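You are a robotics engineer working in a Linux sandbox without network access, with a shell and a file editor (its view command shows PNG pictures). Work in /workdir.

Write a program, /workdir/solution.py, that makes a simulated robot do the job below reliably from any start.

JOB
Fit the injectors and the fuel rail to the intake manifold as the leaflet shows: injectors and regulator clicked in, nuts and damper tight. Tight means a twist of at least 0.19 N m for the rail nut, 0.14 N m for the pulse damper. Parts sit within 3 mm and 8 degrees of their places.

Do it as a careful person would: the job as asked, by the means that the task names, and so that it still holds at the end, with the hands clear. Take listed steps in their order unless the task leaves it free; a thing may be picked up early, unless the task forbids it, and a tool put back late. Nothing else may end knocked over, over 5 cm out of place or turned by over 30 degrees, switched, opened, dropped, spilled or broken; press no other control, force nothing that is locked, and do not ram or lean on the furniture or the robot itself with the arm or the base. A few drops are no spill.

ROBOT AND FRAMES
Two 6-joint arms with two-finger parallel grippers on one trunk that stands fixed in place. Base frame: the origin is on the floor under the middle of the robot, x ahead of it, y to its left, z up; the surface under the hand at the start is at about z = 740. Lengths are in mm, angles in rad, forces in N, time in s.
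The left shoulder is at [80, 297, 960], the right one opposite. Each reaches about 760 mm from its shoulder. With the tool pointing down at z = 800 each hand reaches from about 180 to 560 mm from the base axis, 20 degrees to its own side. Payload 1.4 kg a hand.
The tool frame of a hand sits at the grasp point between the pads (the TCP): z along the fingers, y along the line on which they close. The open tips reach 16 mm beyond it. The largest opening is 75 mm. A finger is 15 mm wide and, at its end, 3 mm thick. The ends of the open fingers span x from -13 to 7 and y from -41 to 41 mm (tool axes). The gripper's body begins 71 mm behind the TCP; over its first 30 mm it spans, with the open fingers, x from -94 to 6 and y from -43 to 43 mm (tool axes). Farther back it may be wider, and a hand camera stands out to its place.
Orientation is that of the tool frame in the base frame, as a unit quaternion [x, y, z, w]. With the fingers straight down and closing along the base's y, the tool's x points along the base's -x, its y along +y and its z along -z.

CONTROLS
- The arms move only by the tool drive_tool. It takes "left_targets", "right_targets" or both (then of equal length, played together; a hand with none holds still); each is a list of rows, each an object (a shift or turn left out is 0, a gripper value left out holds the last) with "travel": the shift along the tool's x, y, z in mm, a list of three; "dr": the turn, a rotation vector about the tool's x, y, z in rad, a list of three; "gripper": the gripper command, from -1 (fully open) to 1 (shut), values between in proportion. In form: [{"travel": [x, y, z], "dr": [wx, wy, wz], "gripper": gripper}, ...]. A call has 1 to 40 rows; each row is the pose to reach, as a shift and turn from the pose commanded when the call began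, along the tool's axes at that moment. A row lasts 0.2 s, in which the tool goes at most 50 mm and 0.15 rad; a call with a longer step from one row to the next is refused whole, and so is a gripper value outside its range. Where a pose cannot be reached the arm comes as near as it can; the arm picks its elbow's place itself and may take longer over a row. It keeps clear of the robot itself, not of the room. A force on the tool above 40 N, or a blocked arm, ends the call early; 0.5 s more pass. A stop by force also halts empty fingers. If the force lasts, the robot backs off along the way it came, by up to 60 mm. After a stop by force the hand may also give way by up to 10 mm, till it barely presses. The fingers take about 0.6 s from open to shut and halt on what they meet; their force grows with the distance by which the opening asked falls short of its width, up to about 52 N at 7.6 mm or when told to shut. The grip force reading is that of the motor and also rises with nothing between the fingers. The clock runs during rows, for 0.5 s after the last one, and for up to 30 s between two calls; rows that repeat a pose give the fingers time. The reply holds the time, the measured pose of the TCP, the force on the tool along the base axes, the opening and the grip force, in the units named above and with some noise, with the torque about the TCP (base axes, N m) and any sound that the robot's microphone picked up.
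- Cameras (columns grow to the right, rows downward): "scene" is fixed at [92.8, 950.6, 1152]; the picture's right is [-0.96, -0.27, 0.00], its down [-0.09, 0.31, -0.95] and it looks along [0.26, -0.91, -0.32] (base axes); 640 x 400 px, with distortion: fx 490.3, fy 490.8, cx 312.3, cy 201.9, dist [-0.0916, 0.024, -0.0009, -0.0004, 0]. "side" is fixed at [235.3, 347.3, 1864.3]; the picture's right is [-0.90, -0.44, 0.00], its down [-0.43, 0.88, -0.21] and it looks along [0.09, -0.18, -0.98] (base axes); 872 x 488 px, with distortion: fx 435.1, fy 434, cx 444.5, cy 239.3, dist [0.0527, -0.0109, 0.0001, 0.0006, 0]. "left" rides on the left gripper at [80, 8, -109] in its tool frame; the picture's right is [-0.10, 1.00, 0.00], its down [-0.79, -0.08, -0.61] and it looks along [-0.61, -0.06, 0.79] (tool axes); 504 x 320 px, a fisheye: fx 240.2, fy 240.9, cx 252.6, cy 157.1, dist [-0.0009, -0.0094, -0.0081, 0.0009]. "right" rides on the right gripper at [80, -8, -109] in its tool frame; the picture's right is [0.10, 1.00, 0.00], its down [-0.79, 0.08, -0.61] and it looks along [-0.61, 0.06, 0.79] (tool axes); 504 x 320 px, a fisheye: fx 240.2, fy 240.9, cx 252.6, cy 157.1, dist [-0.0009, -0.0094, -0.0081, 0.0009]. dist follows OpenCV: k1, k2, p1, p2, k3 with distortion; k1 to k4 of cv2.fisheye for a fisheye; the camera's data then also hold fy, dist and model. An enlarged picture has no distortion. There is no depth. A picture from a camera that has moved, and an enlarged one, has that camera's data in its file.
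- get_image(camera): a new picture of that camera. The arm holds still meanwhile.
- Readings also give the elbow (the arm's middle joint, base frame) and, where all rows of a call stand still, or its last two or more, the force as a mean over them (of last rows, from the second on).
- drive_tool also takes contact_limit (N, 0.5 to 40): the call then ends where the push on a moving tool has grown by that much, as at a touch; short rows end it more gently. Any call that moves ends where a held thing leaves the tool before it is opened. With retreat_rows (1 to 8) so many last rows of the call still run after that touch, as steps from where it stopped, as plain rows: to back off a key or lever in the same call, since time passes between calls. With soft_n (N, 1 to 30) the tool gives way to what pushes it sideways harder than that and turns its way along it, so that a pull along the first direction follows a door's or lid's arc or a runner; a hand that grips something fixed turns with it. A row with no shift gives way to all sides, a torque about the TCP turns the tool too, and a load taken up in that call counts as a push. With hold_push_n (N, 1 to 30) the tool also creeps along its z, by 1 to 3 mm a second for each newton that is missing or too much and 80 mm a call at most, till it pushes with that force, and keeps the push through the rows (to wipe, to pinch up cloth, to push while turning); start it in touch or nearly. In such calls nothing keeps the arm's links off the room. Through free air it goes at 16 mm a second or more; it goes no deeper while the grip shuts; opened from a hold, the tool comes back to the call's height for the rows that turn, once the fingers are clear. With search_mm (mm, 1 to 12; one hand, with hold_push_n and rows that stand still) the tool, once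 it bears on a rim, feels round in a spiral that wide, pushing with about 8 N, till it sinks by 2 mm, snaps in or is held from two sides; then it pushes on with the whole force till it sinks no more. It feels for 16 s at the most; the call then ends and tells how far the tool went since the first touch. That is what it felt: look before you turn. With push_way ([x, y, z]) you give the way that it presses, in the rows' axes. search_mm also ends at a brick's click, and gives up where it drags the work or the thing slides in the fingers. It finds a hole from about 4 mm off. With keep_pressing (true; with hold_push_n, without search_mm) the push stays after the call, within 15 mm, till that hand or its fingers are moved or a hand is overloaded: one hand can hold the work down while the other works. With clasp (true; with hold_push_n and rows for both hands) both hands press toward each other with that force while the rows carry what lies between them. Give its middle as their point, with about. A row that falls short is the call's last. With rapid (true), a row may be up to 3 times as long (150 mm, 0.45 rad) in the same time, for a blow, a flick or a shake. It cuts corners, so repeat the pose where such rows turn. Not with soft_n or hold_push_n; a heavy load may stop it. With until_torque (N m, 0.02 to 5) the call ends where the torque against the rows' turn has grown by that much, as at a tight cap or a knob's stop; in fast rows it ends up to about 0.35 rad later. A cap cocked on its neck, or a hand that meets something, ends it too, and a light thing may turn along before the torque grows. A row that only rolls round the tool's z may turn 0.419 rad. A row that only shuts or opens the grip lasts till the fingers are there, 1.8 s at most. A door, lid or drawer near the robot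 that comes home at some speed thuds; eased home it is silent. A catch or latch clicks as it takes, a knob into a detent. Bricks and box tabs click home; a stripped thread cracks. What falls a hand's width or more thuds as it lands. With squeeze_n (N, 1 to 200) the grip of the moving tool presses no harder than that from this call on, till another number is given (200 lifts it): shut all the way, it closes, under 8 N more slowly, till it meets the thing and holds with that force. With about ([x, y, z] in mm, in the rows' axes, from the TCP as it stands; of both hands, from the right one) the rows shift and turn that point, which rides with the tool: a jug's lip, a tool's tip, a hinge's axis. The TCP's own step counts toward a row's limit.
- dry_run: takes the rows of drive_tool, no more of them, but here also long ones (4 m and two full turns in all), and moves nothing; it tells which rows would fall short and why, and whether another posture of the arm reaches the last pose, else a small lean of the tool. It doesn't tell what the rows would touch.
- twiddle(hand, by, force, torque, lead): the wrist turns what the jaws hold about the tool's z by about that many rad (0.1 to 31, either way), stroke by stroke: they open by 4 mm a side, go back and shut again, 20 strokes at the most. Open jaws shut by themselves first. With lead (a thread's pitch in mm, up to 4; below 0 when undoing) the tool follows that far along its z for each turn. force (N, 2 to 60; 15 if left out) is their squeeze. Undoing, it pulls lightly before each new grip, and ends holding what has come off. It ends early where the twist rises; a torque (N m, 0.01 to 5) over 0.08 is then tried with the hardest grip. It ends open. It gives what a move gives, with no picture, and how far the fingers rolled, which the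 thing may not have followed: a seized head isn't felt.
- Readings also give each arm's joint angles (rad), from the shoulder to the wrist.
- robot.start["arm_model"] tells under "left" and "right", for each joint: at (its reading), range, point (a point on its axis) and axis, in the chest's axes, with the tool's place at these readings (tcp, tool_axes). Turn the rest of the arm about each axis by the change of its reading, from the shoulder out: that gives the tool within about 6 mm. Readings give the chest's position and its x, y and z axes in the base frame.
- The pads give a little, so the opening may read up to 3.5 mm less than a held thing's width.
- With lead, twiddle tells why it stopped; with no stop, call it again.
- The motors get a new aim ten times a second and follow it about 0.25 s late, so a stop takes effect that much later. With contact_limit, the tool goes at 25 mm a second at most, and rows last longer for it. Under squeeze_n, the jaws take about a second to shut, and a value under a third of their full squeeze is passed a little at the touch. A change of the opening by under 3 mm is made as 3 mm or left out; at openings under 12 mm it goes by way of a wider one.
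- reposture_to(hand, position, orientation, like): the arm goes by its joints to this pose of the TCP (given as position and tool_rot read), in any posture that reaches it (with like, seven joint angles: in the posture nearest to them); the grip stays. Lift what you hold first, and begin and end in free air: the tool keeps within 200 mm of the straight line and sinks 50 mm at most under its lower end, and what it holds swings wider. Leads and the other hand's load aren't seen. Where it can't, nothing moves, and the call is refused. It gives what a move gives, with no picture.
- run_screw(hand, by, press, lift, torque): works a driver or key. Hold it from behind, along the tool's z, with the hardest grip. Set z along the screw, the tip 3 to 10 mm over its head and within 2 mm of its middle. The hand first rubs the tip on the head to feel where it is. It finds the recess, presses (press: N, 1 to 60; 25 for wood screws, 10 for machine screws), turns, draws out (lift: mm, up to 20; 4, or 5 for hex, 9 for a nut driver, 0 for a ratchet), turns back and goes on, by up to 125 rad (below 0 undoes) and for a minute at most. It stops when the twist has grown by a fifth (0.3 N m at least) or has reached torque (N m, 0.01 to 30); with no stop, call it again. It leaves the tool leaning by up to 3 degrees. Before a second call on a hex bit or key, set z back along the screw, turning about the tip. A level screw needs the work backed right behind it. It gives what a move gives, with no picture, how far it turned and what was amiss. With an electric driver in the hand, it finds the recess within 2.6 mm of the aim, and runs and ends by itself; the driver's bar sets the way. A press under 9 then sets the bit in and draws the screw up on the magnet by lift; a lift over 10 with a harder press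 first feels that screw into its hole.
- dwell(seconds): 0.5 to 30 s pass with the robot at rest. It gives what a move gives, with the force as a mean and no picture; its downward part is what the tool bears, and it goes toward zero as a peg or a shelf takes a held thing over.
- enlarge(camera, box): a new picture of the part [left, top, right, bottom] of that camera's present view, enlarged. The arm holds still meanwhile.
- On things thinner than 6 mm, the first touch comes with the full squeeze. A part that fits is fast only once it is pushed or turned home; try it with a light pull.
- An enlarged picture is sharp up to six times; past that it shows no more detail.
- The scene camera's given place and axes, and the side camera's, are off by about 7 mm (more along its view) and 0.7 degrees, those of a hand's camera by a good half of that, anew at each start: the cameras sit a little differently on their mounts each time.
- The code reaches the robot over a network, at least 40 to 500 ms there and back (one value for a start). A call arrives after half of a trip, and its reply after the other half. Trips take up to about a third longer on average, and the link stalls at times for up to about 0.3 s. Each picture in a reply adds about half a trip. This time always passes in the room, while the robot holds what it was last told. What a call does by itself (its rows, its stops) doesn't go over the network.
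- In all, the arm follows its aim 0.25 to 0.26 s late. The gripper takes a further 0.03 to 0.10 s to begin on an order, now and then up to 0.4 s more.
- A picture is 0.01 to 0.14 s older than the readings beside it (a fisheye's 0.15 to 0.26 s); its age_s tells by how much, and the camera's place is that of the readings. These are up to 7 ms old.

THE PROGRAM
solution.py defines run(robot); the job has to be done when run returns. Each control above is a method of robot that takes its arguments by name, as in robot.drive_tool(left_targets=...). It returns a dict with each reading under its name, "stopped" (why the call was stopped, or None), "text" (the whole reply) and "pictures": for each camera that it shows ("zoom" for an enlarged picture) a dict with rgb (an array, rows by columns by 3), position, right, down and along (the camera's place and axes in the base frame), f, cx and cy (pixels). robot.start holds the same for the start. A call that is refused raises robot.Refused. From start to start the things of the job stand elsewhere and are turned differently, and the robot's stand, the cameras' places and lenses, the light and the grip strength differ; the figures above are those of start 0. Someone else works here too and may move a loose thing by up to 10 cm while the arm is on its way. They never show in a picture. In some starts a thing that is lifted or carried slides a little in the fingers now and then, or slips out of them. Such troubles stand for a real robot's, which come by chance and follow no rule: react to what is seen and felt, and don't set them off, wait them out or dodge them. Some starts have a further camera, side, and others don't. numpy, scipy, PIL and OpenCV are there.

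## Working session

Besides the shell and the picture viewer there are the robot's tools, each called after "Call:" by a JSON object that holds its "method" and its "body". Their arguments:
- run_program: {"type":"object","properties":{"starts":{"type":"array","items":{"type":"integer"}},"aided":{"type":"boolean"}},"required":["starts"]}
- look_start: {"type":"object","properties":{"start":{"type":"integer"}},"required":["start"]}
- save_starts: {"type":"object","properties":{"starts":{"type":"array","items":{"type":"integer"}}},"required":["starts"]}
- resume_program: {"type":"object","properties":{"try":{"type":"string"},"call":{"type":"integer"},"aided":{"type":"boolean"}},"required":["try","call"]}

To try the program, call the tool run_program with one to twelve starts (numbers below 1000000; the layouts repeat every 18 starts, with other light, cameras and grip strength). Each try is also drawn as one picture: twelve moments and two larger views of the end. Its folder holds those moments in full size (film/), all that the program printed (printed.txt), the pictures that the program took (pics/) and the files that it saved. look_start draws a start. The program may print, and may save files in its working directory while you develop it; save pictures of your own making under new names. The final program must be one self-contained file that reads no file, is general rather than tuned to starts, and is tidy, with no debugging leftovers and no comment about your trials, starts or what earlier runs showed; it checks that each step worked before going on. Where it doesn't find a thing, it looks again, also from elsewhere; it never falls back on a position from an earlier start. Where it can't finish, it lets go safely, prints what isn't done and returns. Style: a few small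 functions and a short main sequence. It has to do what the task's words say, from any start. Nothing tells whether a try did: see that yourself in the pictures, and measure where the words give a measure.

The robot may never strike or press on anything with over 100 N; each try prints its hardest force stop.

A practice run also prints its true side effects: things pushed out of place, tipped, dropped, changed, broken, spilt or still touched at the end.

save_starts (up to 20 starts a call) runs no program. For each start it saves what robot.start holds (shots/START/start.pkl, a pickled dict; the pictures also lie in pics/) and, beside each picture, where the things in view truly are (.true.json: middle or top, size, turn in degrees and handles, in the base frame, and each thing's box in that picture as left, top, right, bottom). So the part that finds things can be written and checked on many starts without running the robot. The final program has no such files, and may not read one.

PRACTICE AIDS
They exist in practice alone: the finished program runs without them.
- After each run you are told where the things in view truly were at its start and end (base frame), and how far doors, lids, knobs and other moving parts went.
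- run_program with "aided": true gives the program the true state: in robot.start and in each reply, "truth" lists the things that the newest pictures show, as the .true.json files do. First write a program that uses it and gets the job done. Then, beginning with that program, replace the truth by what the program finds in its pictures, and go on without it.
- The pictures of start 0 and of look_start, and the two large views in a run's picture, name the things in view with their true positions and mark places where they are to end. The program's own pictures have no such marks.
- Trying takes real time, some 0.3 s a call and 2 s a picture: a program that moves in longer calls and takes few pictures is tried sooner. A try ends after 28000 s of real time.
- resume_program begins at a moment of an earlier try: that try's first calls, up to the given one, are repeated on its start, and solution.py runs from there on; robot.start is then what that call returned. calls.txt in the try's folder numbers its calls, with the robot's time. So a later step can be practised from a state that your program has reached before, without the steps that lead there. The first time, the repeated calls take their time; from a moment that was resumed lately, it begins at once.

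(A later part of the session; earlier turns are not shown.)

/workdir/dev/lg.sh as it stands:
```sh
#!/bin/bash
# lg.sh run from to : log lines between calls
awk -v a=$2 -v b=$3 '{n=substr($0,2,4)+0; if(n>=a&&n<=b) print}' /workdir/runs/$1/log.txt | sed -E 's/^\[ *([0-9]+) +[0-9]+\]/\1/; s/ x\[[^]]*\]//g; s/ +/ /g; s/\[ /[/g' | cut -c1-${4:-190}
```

Call:
{"method": "run_program", "body": {"starts": [59,67,68,69,70,71,55,58], "aided": true}}

```text
start 59: the program ran to its end; ended at 2949 s after 1790 calls; force stops 0; side effects: none; picture: runs/049_start59/film.png
truly, at the start (base frame, mm): injector seal middle [340.0, 348.0, 772.0], turned -90.0 degrees; injector seal middle [364.0, 316.0, 772.0], turned -90.0 degrees; injector seal middle [340.0, 284.0, 772.0], turned -90.0 degrees; injector seal middle [364.0, 252.0, 772.0], turned -90.0 degrees; rail spacer middle [342.0, -255.0, 783.0], turned -90.0 degrees; rail spacer middle [342.0, -305.0, 783.0], turned -90.0 degrees; fuel rail middle [358.0, 6.0, 768.0], turned 85.0 degrees; fuel injector middle [578.0, 412.0, 749.0], turned -104.0 degrees; fuel injector middle [328.0, 391.0, 749.0], turned -98.0 degrees; fuel injector middle [491.0, 177.0, 755.0], turned 76.0 degrees; fuel injector middle [595.0, 276.0, 749.0], turned -11.0 degrees; rail nut middle [402.0, -255.0, 771.0], turned -90.0 degrees; rail nut middle [402.0, -305.0, 771.0], turned -90.0 degrees; pressure regulator middle [431.0, -411.0, 758.0], turned -174.0 degrees; pulse damper middle [371.0, -348.0, 781.0], turned -90.0 degrees; yellow nut driver middle [486.0, -342.0, 808.0], turned -90.0 degrees
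truly, at the end (base frame, mm): injector seal middle [425.0, -132.0, 789.0], turned -174.0 degrees; injector seal middle [425.0, -44.0, 789.0], turned 45.0 degrees; injector seal middle [425.0, 132.0, 789.0], turned -73.0 degrees; injector seal middle [425.0, 44.0, 789.0], turned -132.0 degrees; rail spacer middle [451.0, -88.0, 855.0], turned -127.0 degrees; rail spacer middle [452.0, 88.0, 855.0], turned 16.0 degrees; fuel rail middle [440.0, -1.0, 867.0], turned -90.0 degrees; fuel injector middle [416.0, 44.0, 816.0], turned -92.0 degrees; fuel injector middle [416.0, -44.0, 816.0], turned -90.0 degrees; fuel injector middle [416.0, -132.0, 816.0], turned -89.0 degrees; fuel injector middle [416.0, 132.0, 816.0], turned -90.0 degrees; rail nut middle [451.0, -88.0, 883.0], turned 27.0 degrees; rail nut middle [451.0, 88.0, 883.0], turned -93.0 degrees; pressure regulator middle [425.0, -168.0, 902.0], turned -88.0 degrees; pulse damper middle [426.0, 159.0, 896.0], turned -43.0 degrees; yellow nut driver middle [486.0, -342.0, 808.0], turned -90.0 degrees
Trouble: the injector is not where it was.

start 67: the program ran to its end; ended at 462 s after 259 calls; force stops 0; side effects: none; picture: runs/049_start67/film.png
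truly, at the start (base frame, mm): injector seal middle [440.0, 298.0, 772.0], turned -90.0 degrees; injector seal middle [464.0, 266.0, 772.0], turned -90.0 degrees; injector seal middle [440.0, 234.0, 772.0], turned -90.0 degrees; injector seal middle [464.0, 202.0, 772.0], turned -90.0 degrees; rail spacer middle [442.0, -377.0, 783.0], turned -73.0 degrees; rail spacer middle [457.0, -425.0, 783.0], turned -73.0 degrees; fuel rail middle [387.0, -71.0, 777.0], turned -96.0 degrees; fuel injector middle [354.0, 262.0, 749.0], turned -76.0 degrees; fuel injector middle [725.0, 233.0, 749.0], turned -91.0 degrees; fuel injector middle [475.0, 15.0, 753.0], turned -160.0 degrees; fuel injector middle [642.0, 162.0, 751.0], turned 67.0 degrees; rail nut middle [499.0, -359.0, 771.0], turned -73.0 degrees; rail nut middle [514.0, -407.0, 771.0], turned -73.0 degrees; pressure regulator middle [579.0, -276.0, 758.0], turned 92.0 degrees; pulse damper middle [498.0, -457.0, 781.0], turned -73.0 degrees; rail rest middle [373.0, -69.0, 754.0], turned -96.0 degrees
truly, at the end (base frame, mm): injector seal middle [440.0, 298.0, 772.0], turned -90.0 degrees; injector seal middle [464.0, 266.0, 772.0], turned -90.0 degrees; injector seal middle [440.0, 234.0, 772.0], turned -90.0 degrees; injector seal middle [464.0, 202.0, 772.0], turned -90.0 degrees; rail spacer middle [460.0, -387.0, 783.0], turned -78.0 degrees; rail spacer middle [471.0, -435.0, 783.0], turned -78.0 degrees; fuel rail middle [387.0, -71.0, 777.0], turned -96.0 degrees; fuel injector middle [354.0, 262.0, 749.0], turned -76.0 degrees; fuel injector middle [725.0, 233.0, 749.0], turned -91.0 degrees; fuel injector middle [475.0, 15.0, 753.0], turned -160.0 degrees; fuel injector middle [642.0, 162.0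, 751.0], turned 67.0 degrees; rail nut middle [518.0, -374.0, 771.0], turned -78.0 degrees; rail nut middle [530.0, -422.0, 771.0], turned -78.0 degrees; pressure regulator middle [541.0, -256.0, 756.0], turned 50.0 degrees; pulse damper middle [509.0, -471.0, 781.0], turned -78.0 degrees; fittings board middle [543.0, -416.0, 753.0], turned -78.0 degrees
GAVE UP the right arm has met something

start 68: the program ran to its end; ended at 171 s after 102 calls; force stops 0; side effects: none; picture: runs/049_start68/film.png
truly, at the start (base frame, mm): injector seal middle [390.0, 348.0, 772.0], turned -90.0 degrees; injector seal middle [414.0, 316.0, 772.0], turned -90.0 degrees; injector seal middle [390.0, 284.0, 772.0], turned -90.0 degrees; injector seal middle [414.0, 252.0, 772.0], turned -90.0 degrees; rail spacer middle [474.0, -314.0, 783.0], turned -75.0 degrees; rail spacer middle [487.0, -363.0, 783.0], turned -75.0 degrees; fuel rail middle [386.0, -10.0, 777.0], turned -82.0 degrees; fuel injector middle [453.0, 414.0, 749.0], turned -72.0 degrees; fuel injector middle [633.0, 204.0, 753.0], turned 7.0 degrees; fuel injector middle [315.0, 321.0, 749.0], turned -97.0 degrees; fuel injector middle [592.0, 255.0, 749.0], turned 145.0 degrees; rail nut middle [532.0, -299.0, 771.0], turned -75.0 degrees; rail nut middle [545.0, -347.0, 771.0], turned -75.0 degrees; pressure regulator middle [625.0, -219.0, 763.0], turned -108.0 degrees; pulse damper middle [527.0, -396.0, 781.0], turned -75.0 degrees; rail rest middle [372.0, -12.0, 754.0], turned -82.0 degrees
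truly, at the end (base frame, mm): injector seal middle [390.0, 348.0, 772.0], turned -90.0 degrees; injector seal middle [414.0, 316.0, 772.0], turned -90.0 degrees; injector seal middle [390.0, 284.0, 772.0], turned -90.0 degrees; injector seal middle [414.0, 252.0, 772.0], turned -90.0 degrees; rail spacer middle [512.0, -335.0, 783.0], turned -47.0 degrees; rail spacer middle [544.0, -369.0, 783.0], turned -48.0 degrees; fuel rail middle [386.0, -10.0, 777.0], turned -82.0 degrees; fuel injector middle [453.0, 414.0, 749.0], turned -72.0 degrees; fuel injector middle [633.0, 204.0, 753.0], turned 7.0 degrees; fuel injector middle [315.0, 321.0, 749.0], turned -97.0 degrees; fuel injector middle [592.0, 255.0, 749.0], turned 145.0 degrees; rail nut middle [559.0, -297.0, 771.0], turned -47.0 degrees; rail nut middle [591.0, -332.0, 771.0], turned -48.0 degrees; pressure regulator middle [646.0, -146.0, 755.0], turned 44.0 degrees; pulse damper middle [596.0, -382.0, 781.0], turned -48.0 degrees; fittings board middle [600.0, -319.0, 753.0], turned -47.0 degrees
GAVE UP the right arm has met something

start 69: the program ran to its end; ended at 2780 s after 1643 calls; force stops 0; side effects: none; picture: runs/049_start69/film.png
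truly, at the start (base frame, mm): injector seal middle [475.0, 329.0, 772.0], turned -92.0 degrees; injector seal middle [498.0, 296.0, 772.0], turned -92.0 degrees; injector seal middle [473.0, 265.0, 772.0], turned -92.0 degrees; injector seal middle [496.0, 232.0, 772.0], turned -92.0 degrees; rail spacer middle [382.0, -319.0, 783.0], turned -89.0 degrees; rail spacer middle [382.0, -369.0, 783.0], turned -89.0 degrees; fuel rail middle [316.0, -72.0, 777.0], turned 94.0 degrees; fuel injector middle [447.0, 416.0, 749.0], turned 113.0 degrees; fuel injector middle [478.0, 161.0, 749.0], turned -106.0 degrees; fuel injector middle [417.0, 12.0, 750.0], turned -158.0 degrees; fuel injector middle [357.0, 289.0, 749.0], turned -135.0 degrees; rail nut middle [442.0, -318.0, 771.0], turned -89.0 degrees; rail nut middle [442.0, -368.0, 771.0], turned -89.0 degrees; pressure regulator middle [401.0, -477.0, 758.0], turned 35.0 degrees; pulse damper middle [413.0, -411.0, 781.0], turned -89.0 degrees; rail rest middle [334.0, -85.0, 754.0], turned -99.0 degrees
truly, at the end (base frame, mm): injector seal middle [475.0, -182.0, 789.0], turned -106.0 degrees; injector seal middle [475.0, -94.0, 789.0], turned -135.0 degrees; injector seal middle [475.0, 82.0, 789.0], turned 74.0 degrees; injector seal middle [475.0, -6.0, 789.0], turned -138.0 degrees; rail spacer middle [501.0, -138.0, 855.0], turned -28.0 degrees; rail spacer middle [502.0, 38.0, 855.0], turned 4.0 degrees; fuel rail middle [490.0, -50.0, 867.0], turned -90.0 degrees; fuel injector middle [466.0, -6.0, 816.0], turned -90.0 degrees; fuel injector middle [466.0, -94.0, 816.0], turned -89.0 degrees; fuel injector middle [466.0, -182.0, 816.0], turned -88.0 degrees; fuel injector middle [466.0, 82.0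, 816.0], turned -90.0 degrees; rail nut middle [501.0, 38.0, 883.0], turned -54.0 degrees; rail nut middle [501.0, -138.0, 883.0], turned -125.0 degrees; pressure regulator middle [475.0, -217.0, 902.0], turned -89.0 degrees; pulse damper middle [476.0, 110.0, 896.0], turned -42.0 degrees; number three inlet cap middle [433.0, 510.0, 762.0], turned -90.0 degrees
Trouble: the regulator cannot be brought to its place as it lies.
Trouble: the left arm falls short.

start 70: the program ran to its end; ended at 3086 s after 2002 calls; force stops 0; side effects: none; picture: runs/049_start70/film.png
truly, at the start (base frame, mm): injector seal middle [391.0, 428.0, 772.0], turned -87.0 degrees; injector seal middle [417.0, 397.0, 772.0], turned -87.0 degrees; injector seal middle [395.0, 364.0, 772.0], turned -87.0 degrees; injector seal middle [420.0, 334.0, 772.0], turned -87.0 degrees; rail spacer middle [403.0, -139.0, 783.0], turned -99.0 degrees; rail spacer middle [395.0, -188.0, 783.0], turned -99.0 degrees; fuel rail middle [393.0, 100.0, 777.0], turned -86.0 degrees; fuel injector middle [455.0, 252.0, 749.0], turned 161.0 degrees; fuel injector middle [697.0, 215.0, 750.0], turned 21.0 degrees; fuel injector middle [664.0, 382.0, 749.0], turned -83.0 degrees; fuel injector middle [648.0, 471.0, 749.0], turned 96.0 degrees; rail nut middle [462.0, -147.0, 771.0], turned -99.0 degrees; rail nut middle [455.0, -197.0, 771.0], turned -99.0 degrees; pressure regulator middle [534.0, -334.0, 758.0], turned -85.0 degrees; pulse damper middle [419.0, -235.0, 781.0], turned -99.0 degrees; yellow nut driver middle [533.0, -246.0, 808.0], turned -99.0 degrees
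truly, at the end (base frame, mm): injector seal middle [526.0, 144.0, 789.0], turned -143.0 degrees; injector seal middle [525.0, 56.0, 789.0], turned 80.0 degrees; injector seal middle [525.0, 232.0, 789.0], turned 66.0 degrees; injector seal middle [525.0, -32.0, 789.0], turned -73.0 degrees; rail spacer middle [403.0, -139.0, 783.0], turned -99.0 degrees; rail spacer middle [395.0, -188.0, 783.0], turned -99.0 degrees; fuel rail middle [392.0, 100.0, 777.0], turned -83.0 degrees; fuel injector middle [516.0, -32.0, 816.0], turned -92.0 degrees; fuel injector middle [697.0, 215.0, 750.0], turned 21.0 degrees; fuel injector middle [516.0, 232.0, 816.0], turned -89.0 degrees; fuel injector middle [516.0, 56.0, 816.0], turned -90.0 degrees; rail nut middle [462.0, -147.0, 771.0], turned -99.0 degrees; rail nut middle [455.0, -197.0, 771.0], turned -99.0 degrees; pressure regulator middle [534.0, -334.0, 758.0], turned -85.0 degrees; pulse damper middle [419.0, -235.0, 781.0], turned -99.0 degrees; injector rack middle [479.0, 385.0, 753.0], turned -87.0 degrees
Trouble: the injector is out of reach.
Trouble: the injector is out of reach.
Trouble: a injector is not to be found.
Trouble: the injector is out of reach.
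Trouble: a injector is not to be found.
Trouble: a injector is not to be found.
Trouble: a injector is not to be found.
Trouble: a injector is not to be found.
Trouble: a injector is not to be found.

start 71: the program ran to its end; ended at 2534 s after 1899 calls; force stops 0; side effects: none; picture: runs/049_start71/film.png
truly, at the start (base frame, mm): injector seal middle [390.0, 248.0, 772.0], turned -90.0 degrees; injector seal middle [414.0, 216.0, 772.0], turned -90.0 degrees; injector seal middle [390.0, 184.0, 772.0], turned -90.0 degrees; injector seal middle [414.0, 152.0, 772.0], turned -90.0 degrees; rail spacer middle [414.0, -374.0, 783.0], turned -118.0 degrees; rail spacer middle [390.0, -418.0, 783.0], turned -118.0 degrees; fuel rail middle [345.0, -111.0, 777.0], turned -89.0 degrees; fuel injector middle [530.0, 339.0, 749.0], turned 81.0 degrees; fuel injector middle [547.0, 102.0, 752.0], turned 77.0 degrees; fuel injector middle [321.0, 191.0, 749.0], turned -43.0 degrees; fuel injector middle [414.0, -38.0, 750.0], turned -168.0 degrees; rail nut middle [466.0, -402.0, 771.0], turned -118.0 degrees; rail nut middle [443.0, -446.0, 771.0], turned -118.0 degrees; pressure regulator middle [559.0, -384.0, 758.0], turned -143.0 degrees; pulse damper middle [396.0, -470.0, 781.0], turned -118.0 degrees; number three inlet cap middle [433.0, 460.0, 762.0], turned -90.0 degrees
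truly, at the end (base frame, mm): injector seal middle [475.0, -56.0, 789.0], turned 1.0 degrees; injector seal middle [475.0, -144.0, 789.0], turned -178.0 degrees; injector seal middle [475.0, 32.0, 789.0], turned -87.0 degrees; injector seal middle [476.0, -232.0, 789.0], turned -152.0 degrees; rail spacer middle [502.0, -188.0, 855.0], turned -72.0 degrees; rail spacer middle [502.0, -12.0, 855.0], turned -28.0 degrees; fuel rail middle [490.0, -100.0, 867.0], turned -90.0 degrees; fuel injector middle [466.0, -56.0, 816.0], turned -89.0 degrees; fuel injector middle [466.0, 32.0, 816.0], turned -90.0 degrees; fuel injector middle [466.0, -144.0, 816.0], turned -89.0 degrees; fuel injector middle [466.0, -232.0, 816.0], turned -90.0 degrees; rail nut middle [501.0, -188.0, 883.0], turned -127.0 degrees; rail nut middle [501.0, -12.0, 883.0], turned -104.0 degrees; pressure regulator middle [475.0, -267.0, 902.0], turned -90.0 degrees; pulse damper middle [476.0, 60.0, 896.0], turned -56.0 degrees; number three inlet cap middle [433.0, 460.0, 762.0], turned -90.0 degrees
Trouble: the seal does not come to rest over its place.
Trouble: the regulator cannot be brought to its place as it lies.

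start 55: the program ran to its end; ended at 2570 s after 1861 calls; force stops 0; side effects: none; picture: runs/049_start55/film.png
truly, at the start (base frame, mm): injector seal middle [406.0, 259.0, 772.0], turned -83.0 degrees; injector seal middle [434.0, 231.0, 772.0], turned -83.0 degrees; injector seal middle [415.0, 196.0, 772.0], turned -83.0 degrees; injector seal middle [443.0, 167.0, 772.0], turned -83.0 degrees; rail spacer middle [495.0, -345.0, 783.0], turned -95.0 degrees; rail spacer middle [491.0, -395.0, 783.0], turned -95.0 degrees; fuel rail middle [400.0, -143.0, 777.0], turned -93.0 degrees; fuel injector middle [648.0, 308.0, 749.0], turned -150.0 degrees; fuel injector middle [648.0, 103.0, 753.0], turned 64.0 degrees; fuel injector middle [542.0, 126.0, 749.0], turned -96.0 degrees; fuel injector middle [619.0, 198.0, 749.0], turned 154.0 degrees; rail nut middle [555.0, -350.0, 771.0], turned -95.0 degrees; rail nut middle [551.0, -400.0, 771.0], turned -95.0 degrees; pressure regulator middle [544.0, -523.0, 758.0], turned 26.0 degrees; pulse damper middle [517.0, -440.0, 781.0], turned -95.0 degrees; number three inlet cap middle [483.0, 460.0, 762.0], turned -90.0 degrees
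truly, at the end (base frame, mm): injector seal middle [525.0, -144.0, 789.0], turned -81.0 degrees; injector seal middle [525.0, -56.0, 789.0], turned -36.0 degrees; injector seal middle [525.0, 32.0, 789.0], turned -71.0 degrees; injector seal middle [525.0, -232.0, 789.0], turned -125.0 degrees; rail spacer middle [552.0, -188.0, 855.0], turned -79.0 degrees; rail spacer middle [552.0, -12.0, 855.0], turned -31.0 degrees; fuel rail middle [539.0, -101.0, 867.0], turned -90.0 degrees; fuel injector middle [516.0, -144.0, 816.0], turned -89.0 degrees; fuel injector middle [516.0, 32.0, 816.0], turned -87.0 degrees; fuel injector middle [516.0, -232.0, 816.0], turned -89.0 degrees; fuel injector middle [516.0, -55.0, 816.0], turned -93.0 degrees; rail nut middle [551.0, -12.0, 883.0], turned -53.0 degrees; rail nut middle [551.0, -188.0, 883.0], turned -136.0 degrees; pressure regulator middle [524.0, -267.0, 902.0], turned -89.0 degrees; pulse damper middle [526.0, 60.0, 896.0], turned -19.0 degrees; number three inlet cap middle [483.0, 460.0, 762.0], turned -90.0 degrees
Trouble: the regulator cannot be brought to its place as it lies.

start 58: the program ran to its end; ended at 5539 s after 3745 calls; force stops 0; side effects: fr board tipped; fr nut0 on the floor; fr spinner is still touched; picture: runs/049_start58/film.png
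truly, at the start (base frame, mm): injector seal middle [390.0, 298.0, 772.0], turned -90.0 degrees; injector seal middle [414.0, 266.0, 772.0], turned -90.0 degrees; injector seal middle [390.0, 234.0, 772.0], turned -90.0 degrees; injector seal middle [414.0, 202.0, 772.0], turned -90.0 degrees; rail spacer middle [373.0, -301.0, 783.0], turned -90.0 degrees; rail spacer middle [373.0, -351.0, 783.0], turned -90.0 degrees; fuel rail middle [381.0, -31.0, 777.0], turned -92.0 degrees; fuel injector middle [519.0, 142.0, 755.0], turned -32.0 degrees; fuel injector middle [429.0, 426.0, 749.0], turned 141.0 degrees; fuel injector middle [316.0, 235.0, 749.0], turned -1.0 degrees; fuel injector middle [542.0, 392.0, 749.0], turned 132.0 degrees; rail nut middle [433.0, -301.0, 771.0], turned -90.0 degrees; rail nut middle [433.0, -351.0, 771.0], turned -90.0 degrees; pressure regulator middle [483.0, -472.0, 758.0], turned -3.0 degrees; pulse damper middle [403.0, -394.0, 781.0], turned -90.0 degrees; rail rest middle [367.0, -31.0, 754.0], turned -92.0 degrees
truly, at the end (base frame, mm): injector seal middle [475.0, -182.0, 789.0], turned -58.0 degrees; injector seal middle [535.0, -57.0, 757.0], turned 147.0 degrees; injector seal middle [475.0, 83.0, 789.0], turned 63.0 degrees; injector seal middle [475.0, -6.0, 789.0], turned -137.0 degrees; rail spacer middle [501.0, -138.0, 855.0], turned -136.0 degrees; rail spacer middle [502.0, 38.0, 855.0], turned 15.0 degrees; fuel rail middle [490.0, -50.0, 867.0], turned -90.0 degrees; fuel injector middle [466.0, -182.0, 816.0], turned -89.0 degrees; fuel injector middle [466.0, -6.0, 816.0], turned -90.0 degrees; fuel injector middle [466.0, -94.0, 816.0], turned -90.0 degrees; fuel injector middle [466.0, 82.0,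 816.0], turned -89.0 degrees; rail nut middle [548.0, -315.0, 5.0], turned -100.0 degrees; rail nut middle [501.0, -138.0, 883.0], turned -68.0 degrees; pressure regulator middle [483.0, -472.0, 758.0], turned -3.0 degrees; pulse damper middle [310.0, -110.0, 755.0], turned 47.0 degrees; yellow nut driver middle [206.0, -314.0, 772.0], turned -75.0 degrees
Trouble: the nut has been shifted.
Trouble: the nut has been shifted.
Trouble: a nut is not to be found.
Trouble: a nut is not to be found.
Trouble: a nut is not to be found.
Trouble: a nut is not to be found.
Trouble: a nut is not to be found.
Trouble: a nut is not to be found.
Trouble: a nut is not to be found.
```

```bash
cd /workdir; dev/lg.sh 049_start68 0 300 150; dev/lg.sh 049_start67 0 300 150 | grep -v "inspect.* 0\.[0-2]"
```

```text
21 measure 0.76 0.4s l[-5.2 0. -1. ] 
25 measure 0.75 0.2s l[-5.5 -3.1 0.7] 
30 measure 0.72 0.1s l[-1.1 -1.1 2.3] 
54 measure 0.45 2.2s r[6.3 -11.8 8.6] 
58 measure 0.72 1.8s r[30.9 19.2 -0.6] 
62 measure 0.60 2.2s r[32.7 11.8 -6.4] 
78 large seal board 0.79 [-0.7 299.9 -0.6] z[0. 0. 1.]
78 large fittings board 0.58 [75.5 -381. 7.2] z[-0.13 0.04 0.99]
78 large rail 0.74 [-104.6 -14.4 15.2] z[-0.04 -0.01 1. ]
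78 large rail rest 0.71 [-104.7 -13.5 0.3] z[-0.01 -0.01 1. ]
78 large leaflet 0.55 [272.5 138.2 -0.9] z[-0. 0.01 1. ]
87 inspect nut driver [629. -399. 857.] 0.49 [152. -398.3 41.6] z[-0.13 0.04 0.99]
90 inspect nut driver [474. -355. 835.] 0.20 [9.3 -325. 25.8] z[0.01 -0.04 1. ]
93 inspect nut driver [665. -402. 809.] 0.62 [211.2 -393.7 -1.3] z[-0.01 0.05 1. ]
96 inspect spacer [474. -355. 783.] 0.56 [-11.5 -392.8 22.9] z[-0. -0.02 1. ]
99 inspect spacer [641. -403. 806.] 0.15 [176.6 -399.1 57.4] z[-0.91 -0.41 0. ]
100 inspect spacer [628. -355. 802.] 0.13 [131.7 -349.2 53.7] z[0.34 -0.94 -0.01]
101 FORCE r F [-2.7 -13.5 5.5] gap 75.0 [162.7 -281.4 106.3]
101 GAVE UP the right arm has met something
102 LEFT ['seal', 'injector', 'spacer', 'rail', 'nut', 'regulator', 'damper']
21 measure 0.41 2.0s l[3.2 -1.2 -6.6] 
25 measure 0.67 0.5s l[8.4 -12.5 17.5] 
29 measure 0.63 0.9s l[7. -15.2 10.1] 
52 measure 0.74 0.8s r[-2.4 -1.9 1.3] 
56 measure 0.75 0.5s r[-3. -1.3 -3.3] 
60 measure 0.74 0.7s r[-0.3 1.6 0.6] 
76 large seal board 0.65 [-4.6 -342.1 -1.5] z[-0.01 0.05 1. ]
76 large fittings board 0.45 [10.7 321.2 -8. ] z[-0. 0.01 1. ]
76 large rail 0.72 [-154.4 -19.6 12.5] z[0.01 0. 1. ]
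76 large rail rest 0.45 [-190.1 -18.9 -3.4] z[-0.09 0. 1. ]
76 large leaflet 0.74 [291.8 75. -5.6] z[0.03 0.01 1. ]
169 inspect nut [596. -314. 745.] 0.41 [61.4 -245.6 6.3] z[-0.36 -0.9 -0.24]
180 inspect nut [517. -425. 774.] 0.76 [-14.1 -358.7 28.9] z[0.01 0. 1. ]
201 inspect damper [462. -24. 755.] 0.35 [-38.1 58.1 17.1] z[-0.94 -0.33 -0.03]
239 inspect damper [579. -74. 772.] 0.35 [59.2 -34.9 23.7] z[-0.05 1. -0.01]
254 FORCE r F [-0.9 -12.4 4.4] gap 75.0 [71.5 -263.9 102.2]
257 FORCE r F [-8.4 4.3 15.3] gap 75.0 [121.6 -435.3 54.2]
257 GAVE UP the right arm has met something
259 LEFT ['seal', 'injector', 'spacer', 'rail', 'nut', 'regulator', 'damper']
```

View /workdir/runs/049_start68/film.png

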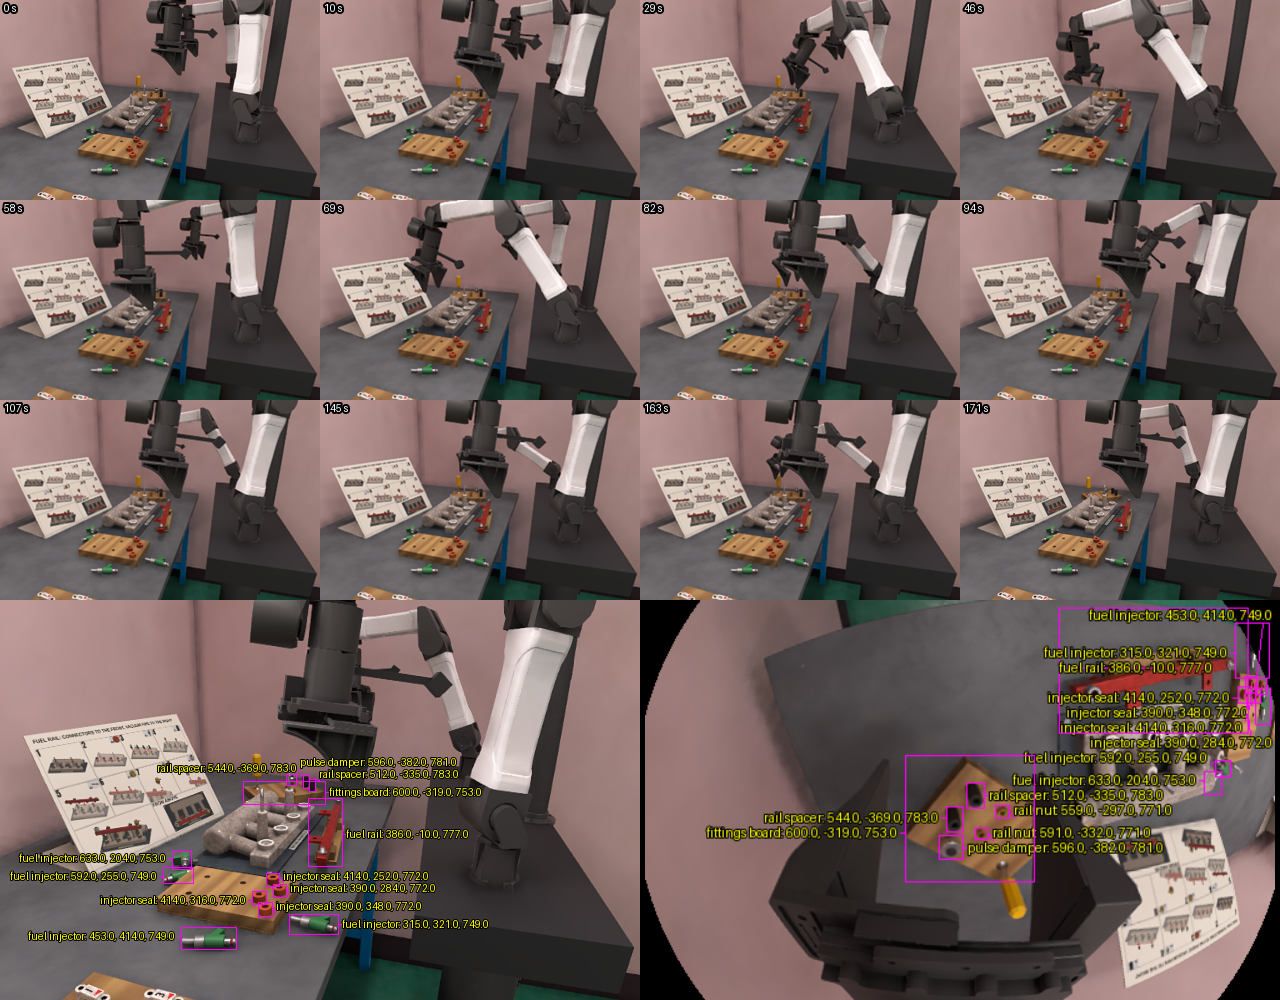

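```bash
cd /workdir && grep -E "SURVEY|TROUBLE|FITTED|LOOK_FOR|PUT_AWAY|SET_DOWN|PRESS_FLAT|SHOVE|GAVE|LEFT|inspect injector .* 0\.[3-9]|large" runs/049_start70/log.txt | sed -E 's/^\[ *([0-9]+) +[0-9]+\]/\1/; s/ x\[[^]]*\]//g; s/ +/ /g; s/\[ /[/g' | cut -c1-140; echo;  grep -E "SURVEY|TROUBLE|FITTED|LOOK_FOR|PUT_AWAY|SET_DOWN|PRESS_FLAT|SHOVE|GAVE|LEFT|!!|FORCE|seated" runs/049_start58/log.txt | sed -E 's/^\[ *([0-9]+) +[0-9]+\]/\1/; s/ x\[[^]]*\]//g; s/ +/ /g; s/\[ /[/g' | cut -c1-130
```

```text
76 large seal board 0.84 [-48.1 286.9 -2.2] z[-0. -0. 1.]
76 large fittings board 0.78 [-55.9 -296.6 -3.3] z[0.01 0. 1. ]
76 large rail 0.76 [-149. 1.3 11.4] z[0.01 -0. 1. ]
76 large rail rest 0.32 [-185.5 1. -4.4] z[-0.01 -0.02 1. ]
76 large leaflet 0.83 [230.8 100.6 -2.8] z[0.06 0. 1. ]
110 inspect injector [667. 380. 751.] 0.61 [177.9 299.5 11.9] z[-0.99 -0.12 -0. ]
119 inspect injector [674. 463. 751.] 0.62 [86.1 359.1 11.9] z[1. 0.1 0. ]
122 inspect injector [727. 207. 751.] 0.23 [214.2 153. 10.6] z[-0.38 -0.93 0. ]
128 inspect injector [330. 70. 751.] 0.07 [-268.6 -8.2 15.1] z[0.99 0.12 -0.08]
131 inspect injector [330. 116. 751.] 0.06 [-182.5 -10.9 18.4] z[-0.22 0.97 0.07]
135 inspect injector [462. 202. 780.] 0.05 [-49.9 75.9 14. ] z[-0.16 0.98 -0.08]
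136 inspect injector [460. 269. 780.] 0.15 [-123.3 149.9 -2.5] z[0.49 0.8 0.36]
137 inspect injector [456. 173. 780.] 0.02 [-46.4 50.6 12.5] z[-0.95 0.31 -0.04]
137 LOOK_FOR injector None
159 inspect injector [425. 278. 751.] 0.61 [-129.9 129.9 9. ] z[0.38 0.93 -0.01]
165 inspect injector [733. 205. 751.] 0.24 [143.2 147.2 12.8] z[0.76 -0.65 0.03]
168 inspect injector [334. 336. 751.] 0.12 [-256.1 267.1 16. ] z[0.97 -0.25 0. ]
171 inspect injector [334. 412. 751.] 0.12 [-210.2 269.5 1.8] z[-0.13 0.99 0.04]
174 inspect injector [330. 562. 751.] 0.11 [-215.2 419.3 0.3] z[-0.05 0.99 0.13]
197 inspect injector [648. 361. 751.] 0.64 [179.8 297.3 11.5] z[-0.99 -0.12 -0.01]
203 inspect injector [724. 208. 751.] 0.23 [219.5 68.4 5. ] z[-0.62 0.78 0.12]
207 inspect injector [359. -84. 780.] 0.08 [-226.3 -198.2 4.4] z[0.99 -0.02 0.15]
230 inspect injector [731. 208. 751.] 0.25 [145.1 145. 12.2] z[0.75 -0.66 0.03]
236 inspect injector [332. 371. 751.] 0.10 [-210.2 240.9 3.6] z[-0.2 0.97 0.16]
242 inspect injector [332. 338. 751.] 0.11 [-214.7 215.3 19.6] z[-0.14 0.97 -0.21]
262 inspect injector [724. 207. 751.] 0.23 [206.9 153.2 18. ] z[-0.36 -0.93 -0.04]
287 inspect injector [732. 207. 751.] 0.67 [145.6 144.5 11.5] z[0.51 -0.86 -0.01]
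287 SURVEY {} [537.06 96.76 740. ] cpu 94s mem 326M
373 FITTED seal 566s cpu 103s mem 326M
466 FITTED seal 673s cpu 111s mem 326M
550 FITTED seal 773s cpu 117s mem 326M
604 FITTED seal 849s cpu 121s mem 326M
706 FITTED injector 995s cpu 134s mem 326M
807 FITTED injector 1140s cpu 142s mem 326M
894 FITTED injector 1270s cpu 151s mem 326M
894 SHOVE [710.09 211.02 750.35] inf None None
894 TROUBLE the injector is out of reach <shove <fetch <insert <fit_part <carry_out <work
900 LOOK_FOR injector [710.09 211.02 750.35]
914 inspect injector [710. 211. 752.] 0.67 [145.3 148.6 10.2] z[0.52 -0.86 -0.01]
914 SHOVE [710.04 215.4 749.78] inf None None
914 TROUBLE the injector is out of reach <shove <fetch <insert <fit_part <carry_out <work
918 LOOK_FOR injector [710.04 215.4 749.78]
931 inspect injector [710. 215. 752.] 0.27 [151.4 133.1 38.2] z[0.69 -0.47 -0.56]
940 inspect injector [720. 208. 751.] 0.24 [161.6 148.3 17.7] z[0.55 -0.82 -0.17]
949 inspect injector [821. 245. 751.] 0.19 [242.3 195.2 13.3] z[0.7 -0.71 0.01]
963 inspect injector [725. 206. 751.] 0.25 [215.8 147.7 5.5] z[-0.47 -0.88 0.06]
966 inspect injector [845. 339. 751.] 0.21 [395. 211.4 7. ] z[-0.99 0.15 0.01]
969 inspect injector [824. 274. 751.] 0.19 [315.5 131.9 12.2] z[-0.87 0.49 -0.09]
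975 inspect injector [712. 189. 780.] 0.60 [145.4 150.5 12.8] z[0.51 -0.86 -0.01]
978 inspect injector [717. 107. 780.] 0.12 [191.5 59.6 13.2] z[0.12 -0.99 0. ]
991 inspect injector [720. 207. 751.] 0.62 [144.5 149.1 11.2] z[0.51 -0.86 -0.01]
994 inspect injector [844. 299. 751.] 0.16 [362. 218.4 8.1] z[-0.72 -0.68 0.1 ]
1000 inspect injector [822. 244. 751.] 0.19 [246.6 193.5 11.3] z[0.72 -0.7 -0.03]
1001 inspect injector [702. 239. 780.] 0.12 [130.3 149.7 12.5] z[0.99 -0.12 -0.02]
1026 inspect injector [729. 209. 751.] 0.27 [145.7 135.1 9.7] z[0.82 -0.58 0.04]
1049 inspect injector [725. 204. 751.] 0.25 [212.9 149.2 6.3] z[-0.43 -0.9 0.06]
1074 inspect injector [728. 208. 751.] 0.27 [214.9 71. 5.3] z[-0.6 0.79 0.15]
1077 inspect injector [331. 445. 751.] 0.11 [-215.2 386.9 7.4] z[-0.13 -0.99 -0.01]
1080 inspect injector [331. 351. 751.] 0.09 [-211.6 224.1 2.3] z[-0.18 0.98 0.01]
1081 inspect injector [332. 387. 751.] 0.11 [-181.3 258.5 17.5] z[-0.76 0.65 0.01]
1085 inspect injector [331. 572. 751.] 0.10 [-223.3 424.9 10. ] z[0.08 1. -0.02]
1088 inspect injector [349. 265. 780.] 0.06 [-161.8 113.1 12.6] z[-0.25 0.97 0.01]
1114 inspect injector [724. 205. 751.] 0.23 [160.8 148.5 5.6] z[0.56 -0.83 0.06]
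1139 inspect injector [729. 210. 751.] 0.36 [144.9 134.2 7.6] z[0.83 -0.55 -0.08]
1158 TROUBLE a injector is not to be found <look_for <carry_out <work
1162 LOOK_FOR injector None
1188 inspect injector [729. 209. 751.] 0.26 [215.2 71.4 5.7] z[-0.6 0.78 0.16]
1217 inspect injector [727. 204. 751.] 0.27 [142.4 137.1 8.5] z[0.85 -0.53 0.01]
1239 inspect injector [728. 208. 751.] 0.68 [143.4 149.1 11.9] z[0.51 -0.86 -0.01]
1239 SHOVE [707.84 215.55 750.76] inf None None
1239 TROUBLE the injector is out of reach <shove <fetch <insert <fit_part <carry_out <work
1243 LOOK_FOR injector [707.84 215.55 750.76]
1256 inspect injector [708. 216. 752.] 0.26 [151.6 141.3 42.1] z[0.62 -0.55 -0.56]
1259 inspect injector [720. 206. 751.] 0.24 [145.5 140. 8.9] z[0.8 -0.6 0.06]
1262 inspect injector [844. 297. 751.] 0.18 [288.9 190. 16.7] z[1. 0.04 -0.05]
1268 inspect injector [822. 243. 751.] 0.10 [311.9 176.6 5.2] z[-0.57 -0.82 -0.04]
1271 inspect injector [431. 234. 780.] 0.04 [-174.5 115.7 14.3] z[0.99 0.12 0.01]
1274 inspect injector [699. 239. 780.] 0.22 [134.8 120.3 17.3] z[0.98 0.16 -0.09]
1287 inspect injector [719. 207. 751.] 0.25 [141.3 137.9 16.3] z[0.86 -0.5 -0.08]
1290 inspect injector [842. 299. 751.] 0.18 [289.9 190.6 15.6] z[0.99 0.04 -0.15]
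1296 inspect injector [822. 244. 751.] 0.20 [251.7 197.3 20.8] z[0.68 -0.72 -0.14]
1297 inspect injector [705. 237. 780.] 0.15 [201.1 78.1 12.1] z[-0.13 0.99 -0.08]
1304 inspect injector [731. 208. 751.] 0.22 [213.1 155.1 10.9] z[-0.38 -0.92 -0.01]
1307 inspect injector [782. 84. 751.] 0.11 [232.5 70.3 11.4] z[0.42 -0.91 0.01]
1310 inspect injector [782. 117. 751.] 0.16 [274.7 83.5 14.3] z[-0.37 -0.93 -0.07]
1311 inspect injector [782. 150. 751.] 0.18 [279.8 81.5 6.8] z[-0.49 -0.87 0.05]
1315 inspect injector [711. 200. 780.] 0.24 [212.1 149.1 11. ] z[-0.45 -0.89 0.05]
1333 inspect injector [730. 209. 751.] 0.22 [213.2 154.6 11. ] z[-0.38 -0.92 -0.01]
1336 inspect injector [332. 421. 751.] 0.10 [-187.9 290.8 10.5] z[-0.63 0.77 -0.04]
1337 inspect injector [330. 461. 751.] 0.10 [-178.7 314.1 9.6] z[-0.78 0.63 -0.01]
1360 inspect injector [726. 205. 751.] 0.25 [211.2 154.9 12.1] z[-0.42 -0.91 0.02]
1378 inspect injector [654. 248. 813.] 0.09 [109.4 118.5 15. ] z[0.37 0.92 -0.09]
1381 inspect injector [730. 207. 751.] 0.23 [218.6 153.1 7.3] z[-0.41 -0.91 -0.04]
1384 inspect injector [334. 341. 751.] 0.09 [-211.7 210.6 0.7] z[-0.17 0.98 0.09]
1385 inspect injector [334. 388. 751.] 0.11 [-178.5 257.1 11.8] z[-0.78 0.63 0.01]
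1388 inspect injector [333. 485. 751.] 0.10 [-182.9 347.6 10.3] z[-0.74 0.67 0.01]
1389 inspect injector [333. 453. 751.] 0.12 [-187.6 329.1 3.4] z[-0.61 0.79 0.01]
1392 inspect injector [350. 255. 780.] 0.06 [-164.9 113.6 20.8] z[-0.22 0.97 -0.07]
1412 inspect injector [724. 203. 751.] 0.22 [214.6 152. 9.4] z[-0.41 -0.91 -0.02]
1433 inspect injector [731. 208. 751.] 0.23 [217.1 151.6 8. ] z[-0.39 -0.92 -0.05]
1436 inspect injector [332. 432. 751.] 0.10 [-185.8 312.2 -9.8] z[-0.57 0.82 0.01]
1442 inspect injector [335. 263. 780.] 0.05 [-142.5 176.2 31.1] z[-0.9 -0.28 -0.34]
1461 inspect injector [353. -96. 780.] 0.09 [-241.2 -216.3 7.2] z[0.91 0.41 -0. ]
1461 TROUBLE a injector is not to be found <look_for <carry_out <work
1465 LOOK_FOR injector None
1484 inspect injector [731. 209. 751.] 0.24 [229.4 134.7 -5.5] z[-0.6 -0.79 0.11]
1487 inspect injector [333. 341. 751.] 0.08 [-214.4 215.8 11.6] z[-0.19 0.97 -0.16]
1488 inspect injector [334. 376. 751.] 0.10 [-177.1 258.4 10.1] z[-0.79 0.62 0. ]
1491 inspect injector [333. 475. 751.] 0.10 [-184.5 324.2 4.7] z[-0.67 0.75 0.01]
1492 inspect injector [332. 515. 751.] 0.09 [-219.9 360.5 -1.8] z[-0.06 0.98 0.19]
1495 inspect injector [329. 610. 751.] 0.12 [-220.5 543.4 0.5] z[-0.01 -1. -0.04]
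1518 inspect injector [726. 205. 751.] 0.21 [204.3 159.6 18.5] z[-0.41 -0.91 0.01]
1536 inspect injector [726. 209. 751.] 0.21 [214.6 154.5 10.6] z[-0.38 -0.92 -0.04]
1559 inspect injector [727. 207. 751.] 0.25 [211.7 154.4 11.5] z[-0.43 -0.9 0.02]
1577 inspect injector [730. 208. 751.] 0.22 [217. 150.8 7.4] z[-0.41 -0.91 -0. ]
1599 TROUBLE a injector is not to be found <look_for <carry_out <work
1603 LOOK_FOR injector None
1622 inspect injector [730. 209. 751.] 0.23 [209.2 157. 14.5] z[-0.41 -0.91 -0. ]
1625 inspect injector [331. 407. 751.] 0.12 [-186.8 282.9 7.2] z[-0.67 0.75 -0.03]
1628 inspect injector [331. 525. 751.] 0.12 [-216.9 476.9 5.2] z[-0.09 -1. 0.01]
1631 inspect injector [330. 457. 751.] 0.11 [-180.7 318.2 -5.7] z[-0.73 0.68 0.01]
1654 inspect injector [726. 206. 751.] 0.24 [208.9 156.3 14.3] z[-0.41 -0.91 0.01]
1672 inspect injector [730. 208. 751.] 0.23 [144.7 139.8 8.6] z[0.79 -0.6 0.09]
1693 inspect injector [726. 203. 751.] 0.24 [216.1 151.8 7.1] z[-0.42 -0.91 0.02]
1711 inspect injector [730. 208. 751.] 0.19 [175.3 129.7 8.4] z[0.78 -0.63 0.02]
1714 inspect injector [331. 526. 751.] 0.11 [-175.2 435. 18.2] z[-0.89 -0.42 -0.16]
1717 inspect injector [331. 388. 751.] 0.10 [-187.6 263. 14.1] z[-0.62 0.78 -0.09]
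1720 inspect injector [331. 328. 751.] 0.10 [-210.4 199.4 -1.5] z[-0.15 0.99 0.01]
1739 TROUBLE a injector is not to be found <look_for <carry_out <work
1743 LOOK_FOR injector None
1762 inspect injector [729. 208. 751.] 0.23 [209.3 155.5 14.2] z[-0.41 -0.91 0. ]
1788 inspect injector [727. 203. 751.] 0.23 [139.8 140.7 12.5] z[0.84 -0.54 0.01]
1806 inspect injector [728. 208. 751.] 0.23 [216. 152.9 9.1] z[-0.4 -0.91 -0.06]
1826 inspect injector [726. 205. 751.] 0.22 [213.6 153.1 10. ] z[-0.42 -0.91 0.01]
1844 inspect injector [731. 209. 751.] 0.19 [198.1 153.9 19.1] z[-0.23 -0.97 0.02]
1866 inspect injector [356. -96. 780.] 0.05 [-219.5 -225.4 14.8] z[0.97 0.25 -0.01]
1866 TROUBLE a injector is not to be found <look_for <carry_out <work
1870 LOOK_FOR injector None
1892 inspect injector [731. 208. 751.] 0.23 [212.7 153. 12. ] z[-0.43 -0.9 0.01]
1912 inspect injector [725. 206. 751.] 0.23 [218.6 153.1 6.4] z[-0.41 -0.91 -0.03]
1930 inspect injector [656. 246. 812.] 0.11 [66.2 153.9 85.2] z[0.9 -0.4 -0.16]
1933 inspect injector [730. 208. 751.] 0.23 [210.5 158.5 14.5] z[-0.37 -0.93 -0.02]
1937 inspect injector [350. 263. 780.] 0.07 [-189.8 198.3 24.4] z[0.34 -0.94 -0.08]
1957 inspect injector [726. 208. 751.] 0.24 [207.6 158. 15.7] z[-0.41 -0.91 0. ]
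1975 inspect injector [730. 209. 751.] 0.24 [213.3 153.5 10.6] z[-0.42 -0.91 0.01]
1978 inspect injector [335. 349. 751.] 0.10 [-214.8 224. 14.5] z[-0.18 0.96 -0.21]
1997 inspect injector [354. -95. 780.] 0.07 [-223. -252. 8.9] z[0.53 0.85 -0.02]
2000 inspect injector [425. -51. 780.] 0.10 [-131.7 -178.2 6.5] z[-0.03 0.99 0.1 ]
2002 LEFT ['injector', 'spacer', 'rail', 'nut', 'regulator', 'damper']

130 SURVEY {} [467.71 -50.67 740. ] cpu 51s mem 327M
181 seated True true [475.0, 82.0, 789.0] 60.0 0
181 FITTED seal 284s cpu 58s mem 327M
267 seated True true [475.0, -6.0, 789.0] -138.0 0
267 FITTED seal 379s cpu 65s mem 327M
318 seated True true [476.0, -94.0, 789.0] -77.0 0
318 FITTED seal 448s cpu 70s mem 327M
397 seated True true [475.0, -182.0, 789.0] -59.0 0
397 FITTED seal 540s cpu 79s mem 327M
459 !! drive_tool None {} ['heard: snap']
470 seated True true [466.0, -182.0, 816.0] -89.0 0
470 FITTED injector 651s cpu 90s mem 327M
567 !! drive_tool None {} ['heard: snap']
579 seated True true [466.0, -94.0, 816.0] -90.0 0
579 FITTED injector 787s cpu 108s mem 327M
649 !! drive_tool None {} ['heard: snap']
660 seated True true [466.0, -6.0, 816.0] -90.0 0
660 FITTED injector 904s cpu 118s mem 327M
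725 !! drive_tool None {} ['heard: snap']
736 seated True true [466.0, 82.0, 816.0] -89.0 0
736 FITTED injector 1010s cpu 125s mem 327M
795 seated True true [501.0, -138.0, 855.0] -136.0 0
795 FITTED spacer 1086s cpu 130s mem 327M
867 seated True true [501.0, 38.0, 855.0] 15.0 0
867 FITTED spacer 1175s cpu 139s mem 327M
930 seated True true [489.0, -50.0, 867.0] -90.0 3
930 FITTED rail 1244s cpu 147s mem 327M
1069 !! drive_tool stopped in row 22 (right hand): the torque grew by the amount asked; the commanded pose is now the measured one
1085 !! drive_tool stopped in row 2 (right hand): the torque grew by the amount asked; the commanded pose is now the measured one 
1100 seated True true [501.0, -138.0, 883.0] -68.0 0
1100 FITTED nut 1546s cpu 155s mem 327M
1100 SHOVE [424.74 -302.7 771.02] 50.35863011050333 [-110. 0. 0.] False
1109 TROUBLE the nut has been shifted <shove <fetch <insert <fit_part <carry_out <work
1113 LOOK_FOR nut [315.32 -302.74 764.86]
1120 SHOVE [315.3 -312.86 745.01] 59.15768148187157 [-101.63 42.1 0. ] False
1126 !! drive_tool None {} ['heard: thud, thud']
1127 TROUBLE the nut has been shifted <shove <fetch <insert <fit_part <carry_out <work
1131 LOOK_FOR nut [212.11 -267.72 742.98]
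1559 TROUBLE a nut is not to be found <look_for <carry_out <work
1563 LOOK_FOR nut None
1931 TROUBLE a nut is not to be found <look_for <carry_out <work
1935 LOOK_FOR nut None
2290 TROUBLE a nut is not to be found <look_for <carry_out <work
2294 LOOK_FOR nut None
2667 TROUBLE a nut is not to be found <look_for <carry_out <work
2671 LOOK_FOR nut None
3042 TROUBLE a nut is not to be found <look_for <carry_out <work
3046 LOOK_FOR nut None
3411 TROUBLE a nut is not to be found <look_for <carry_out <work
3415 LOOK_FOR nut None
3745 LEFT ['nut', 'regulator', 'damper']
```

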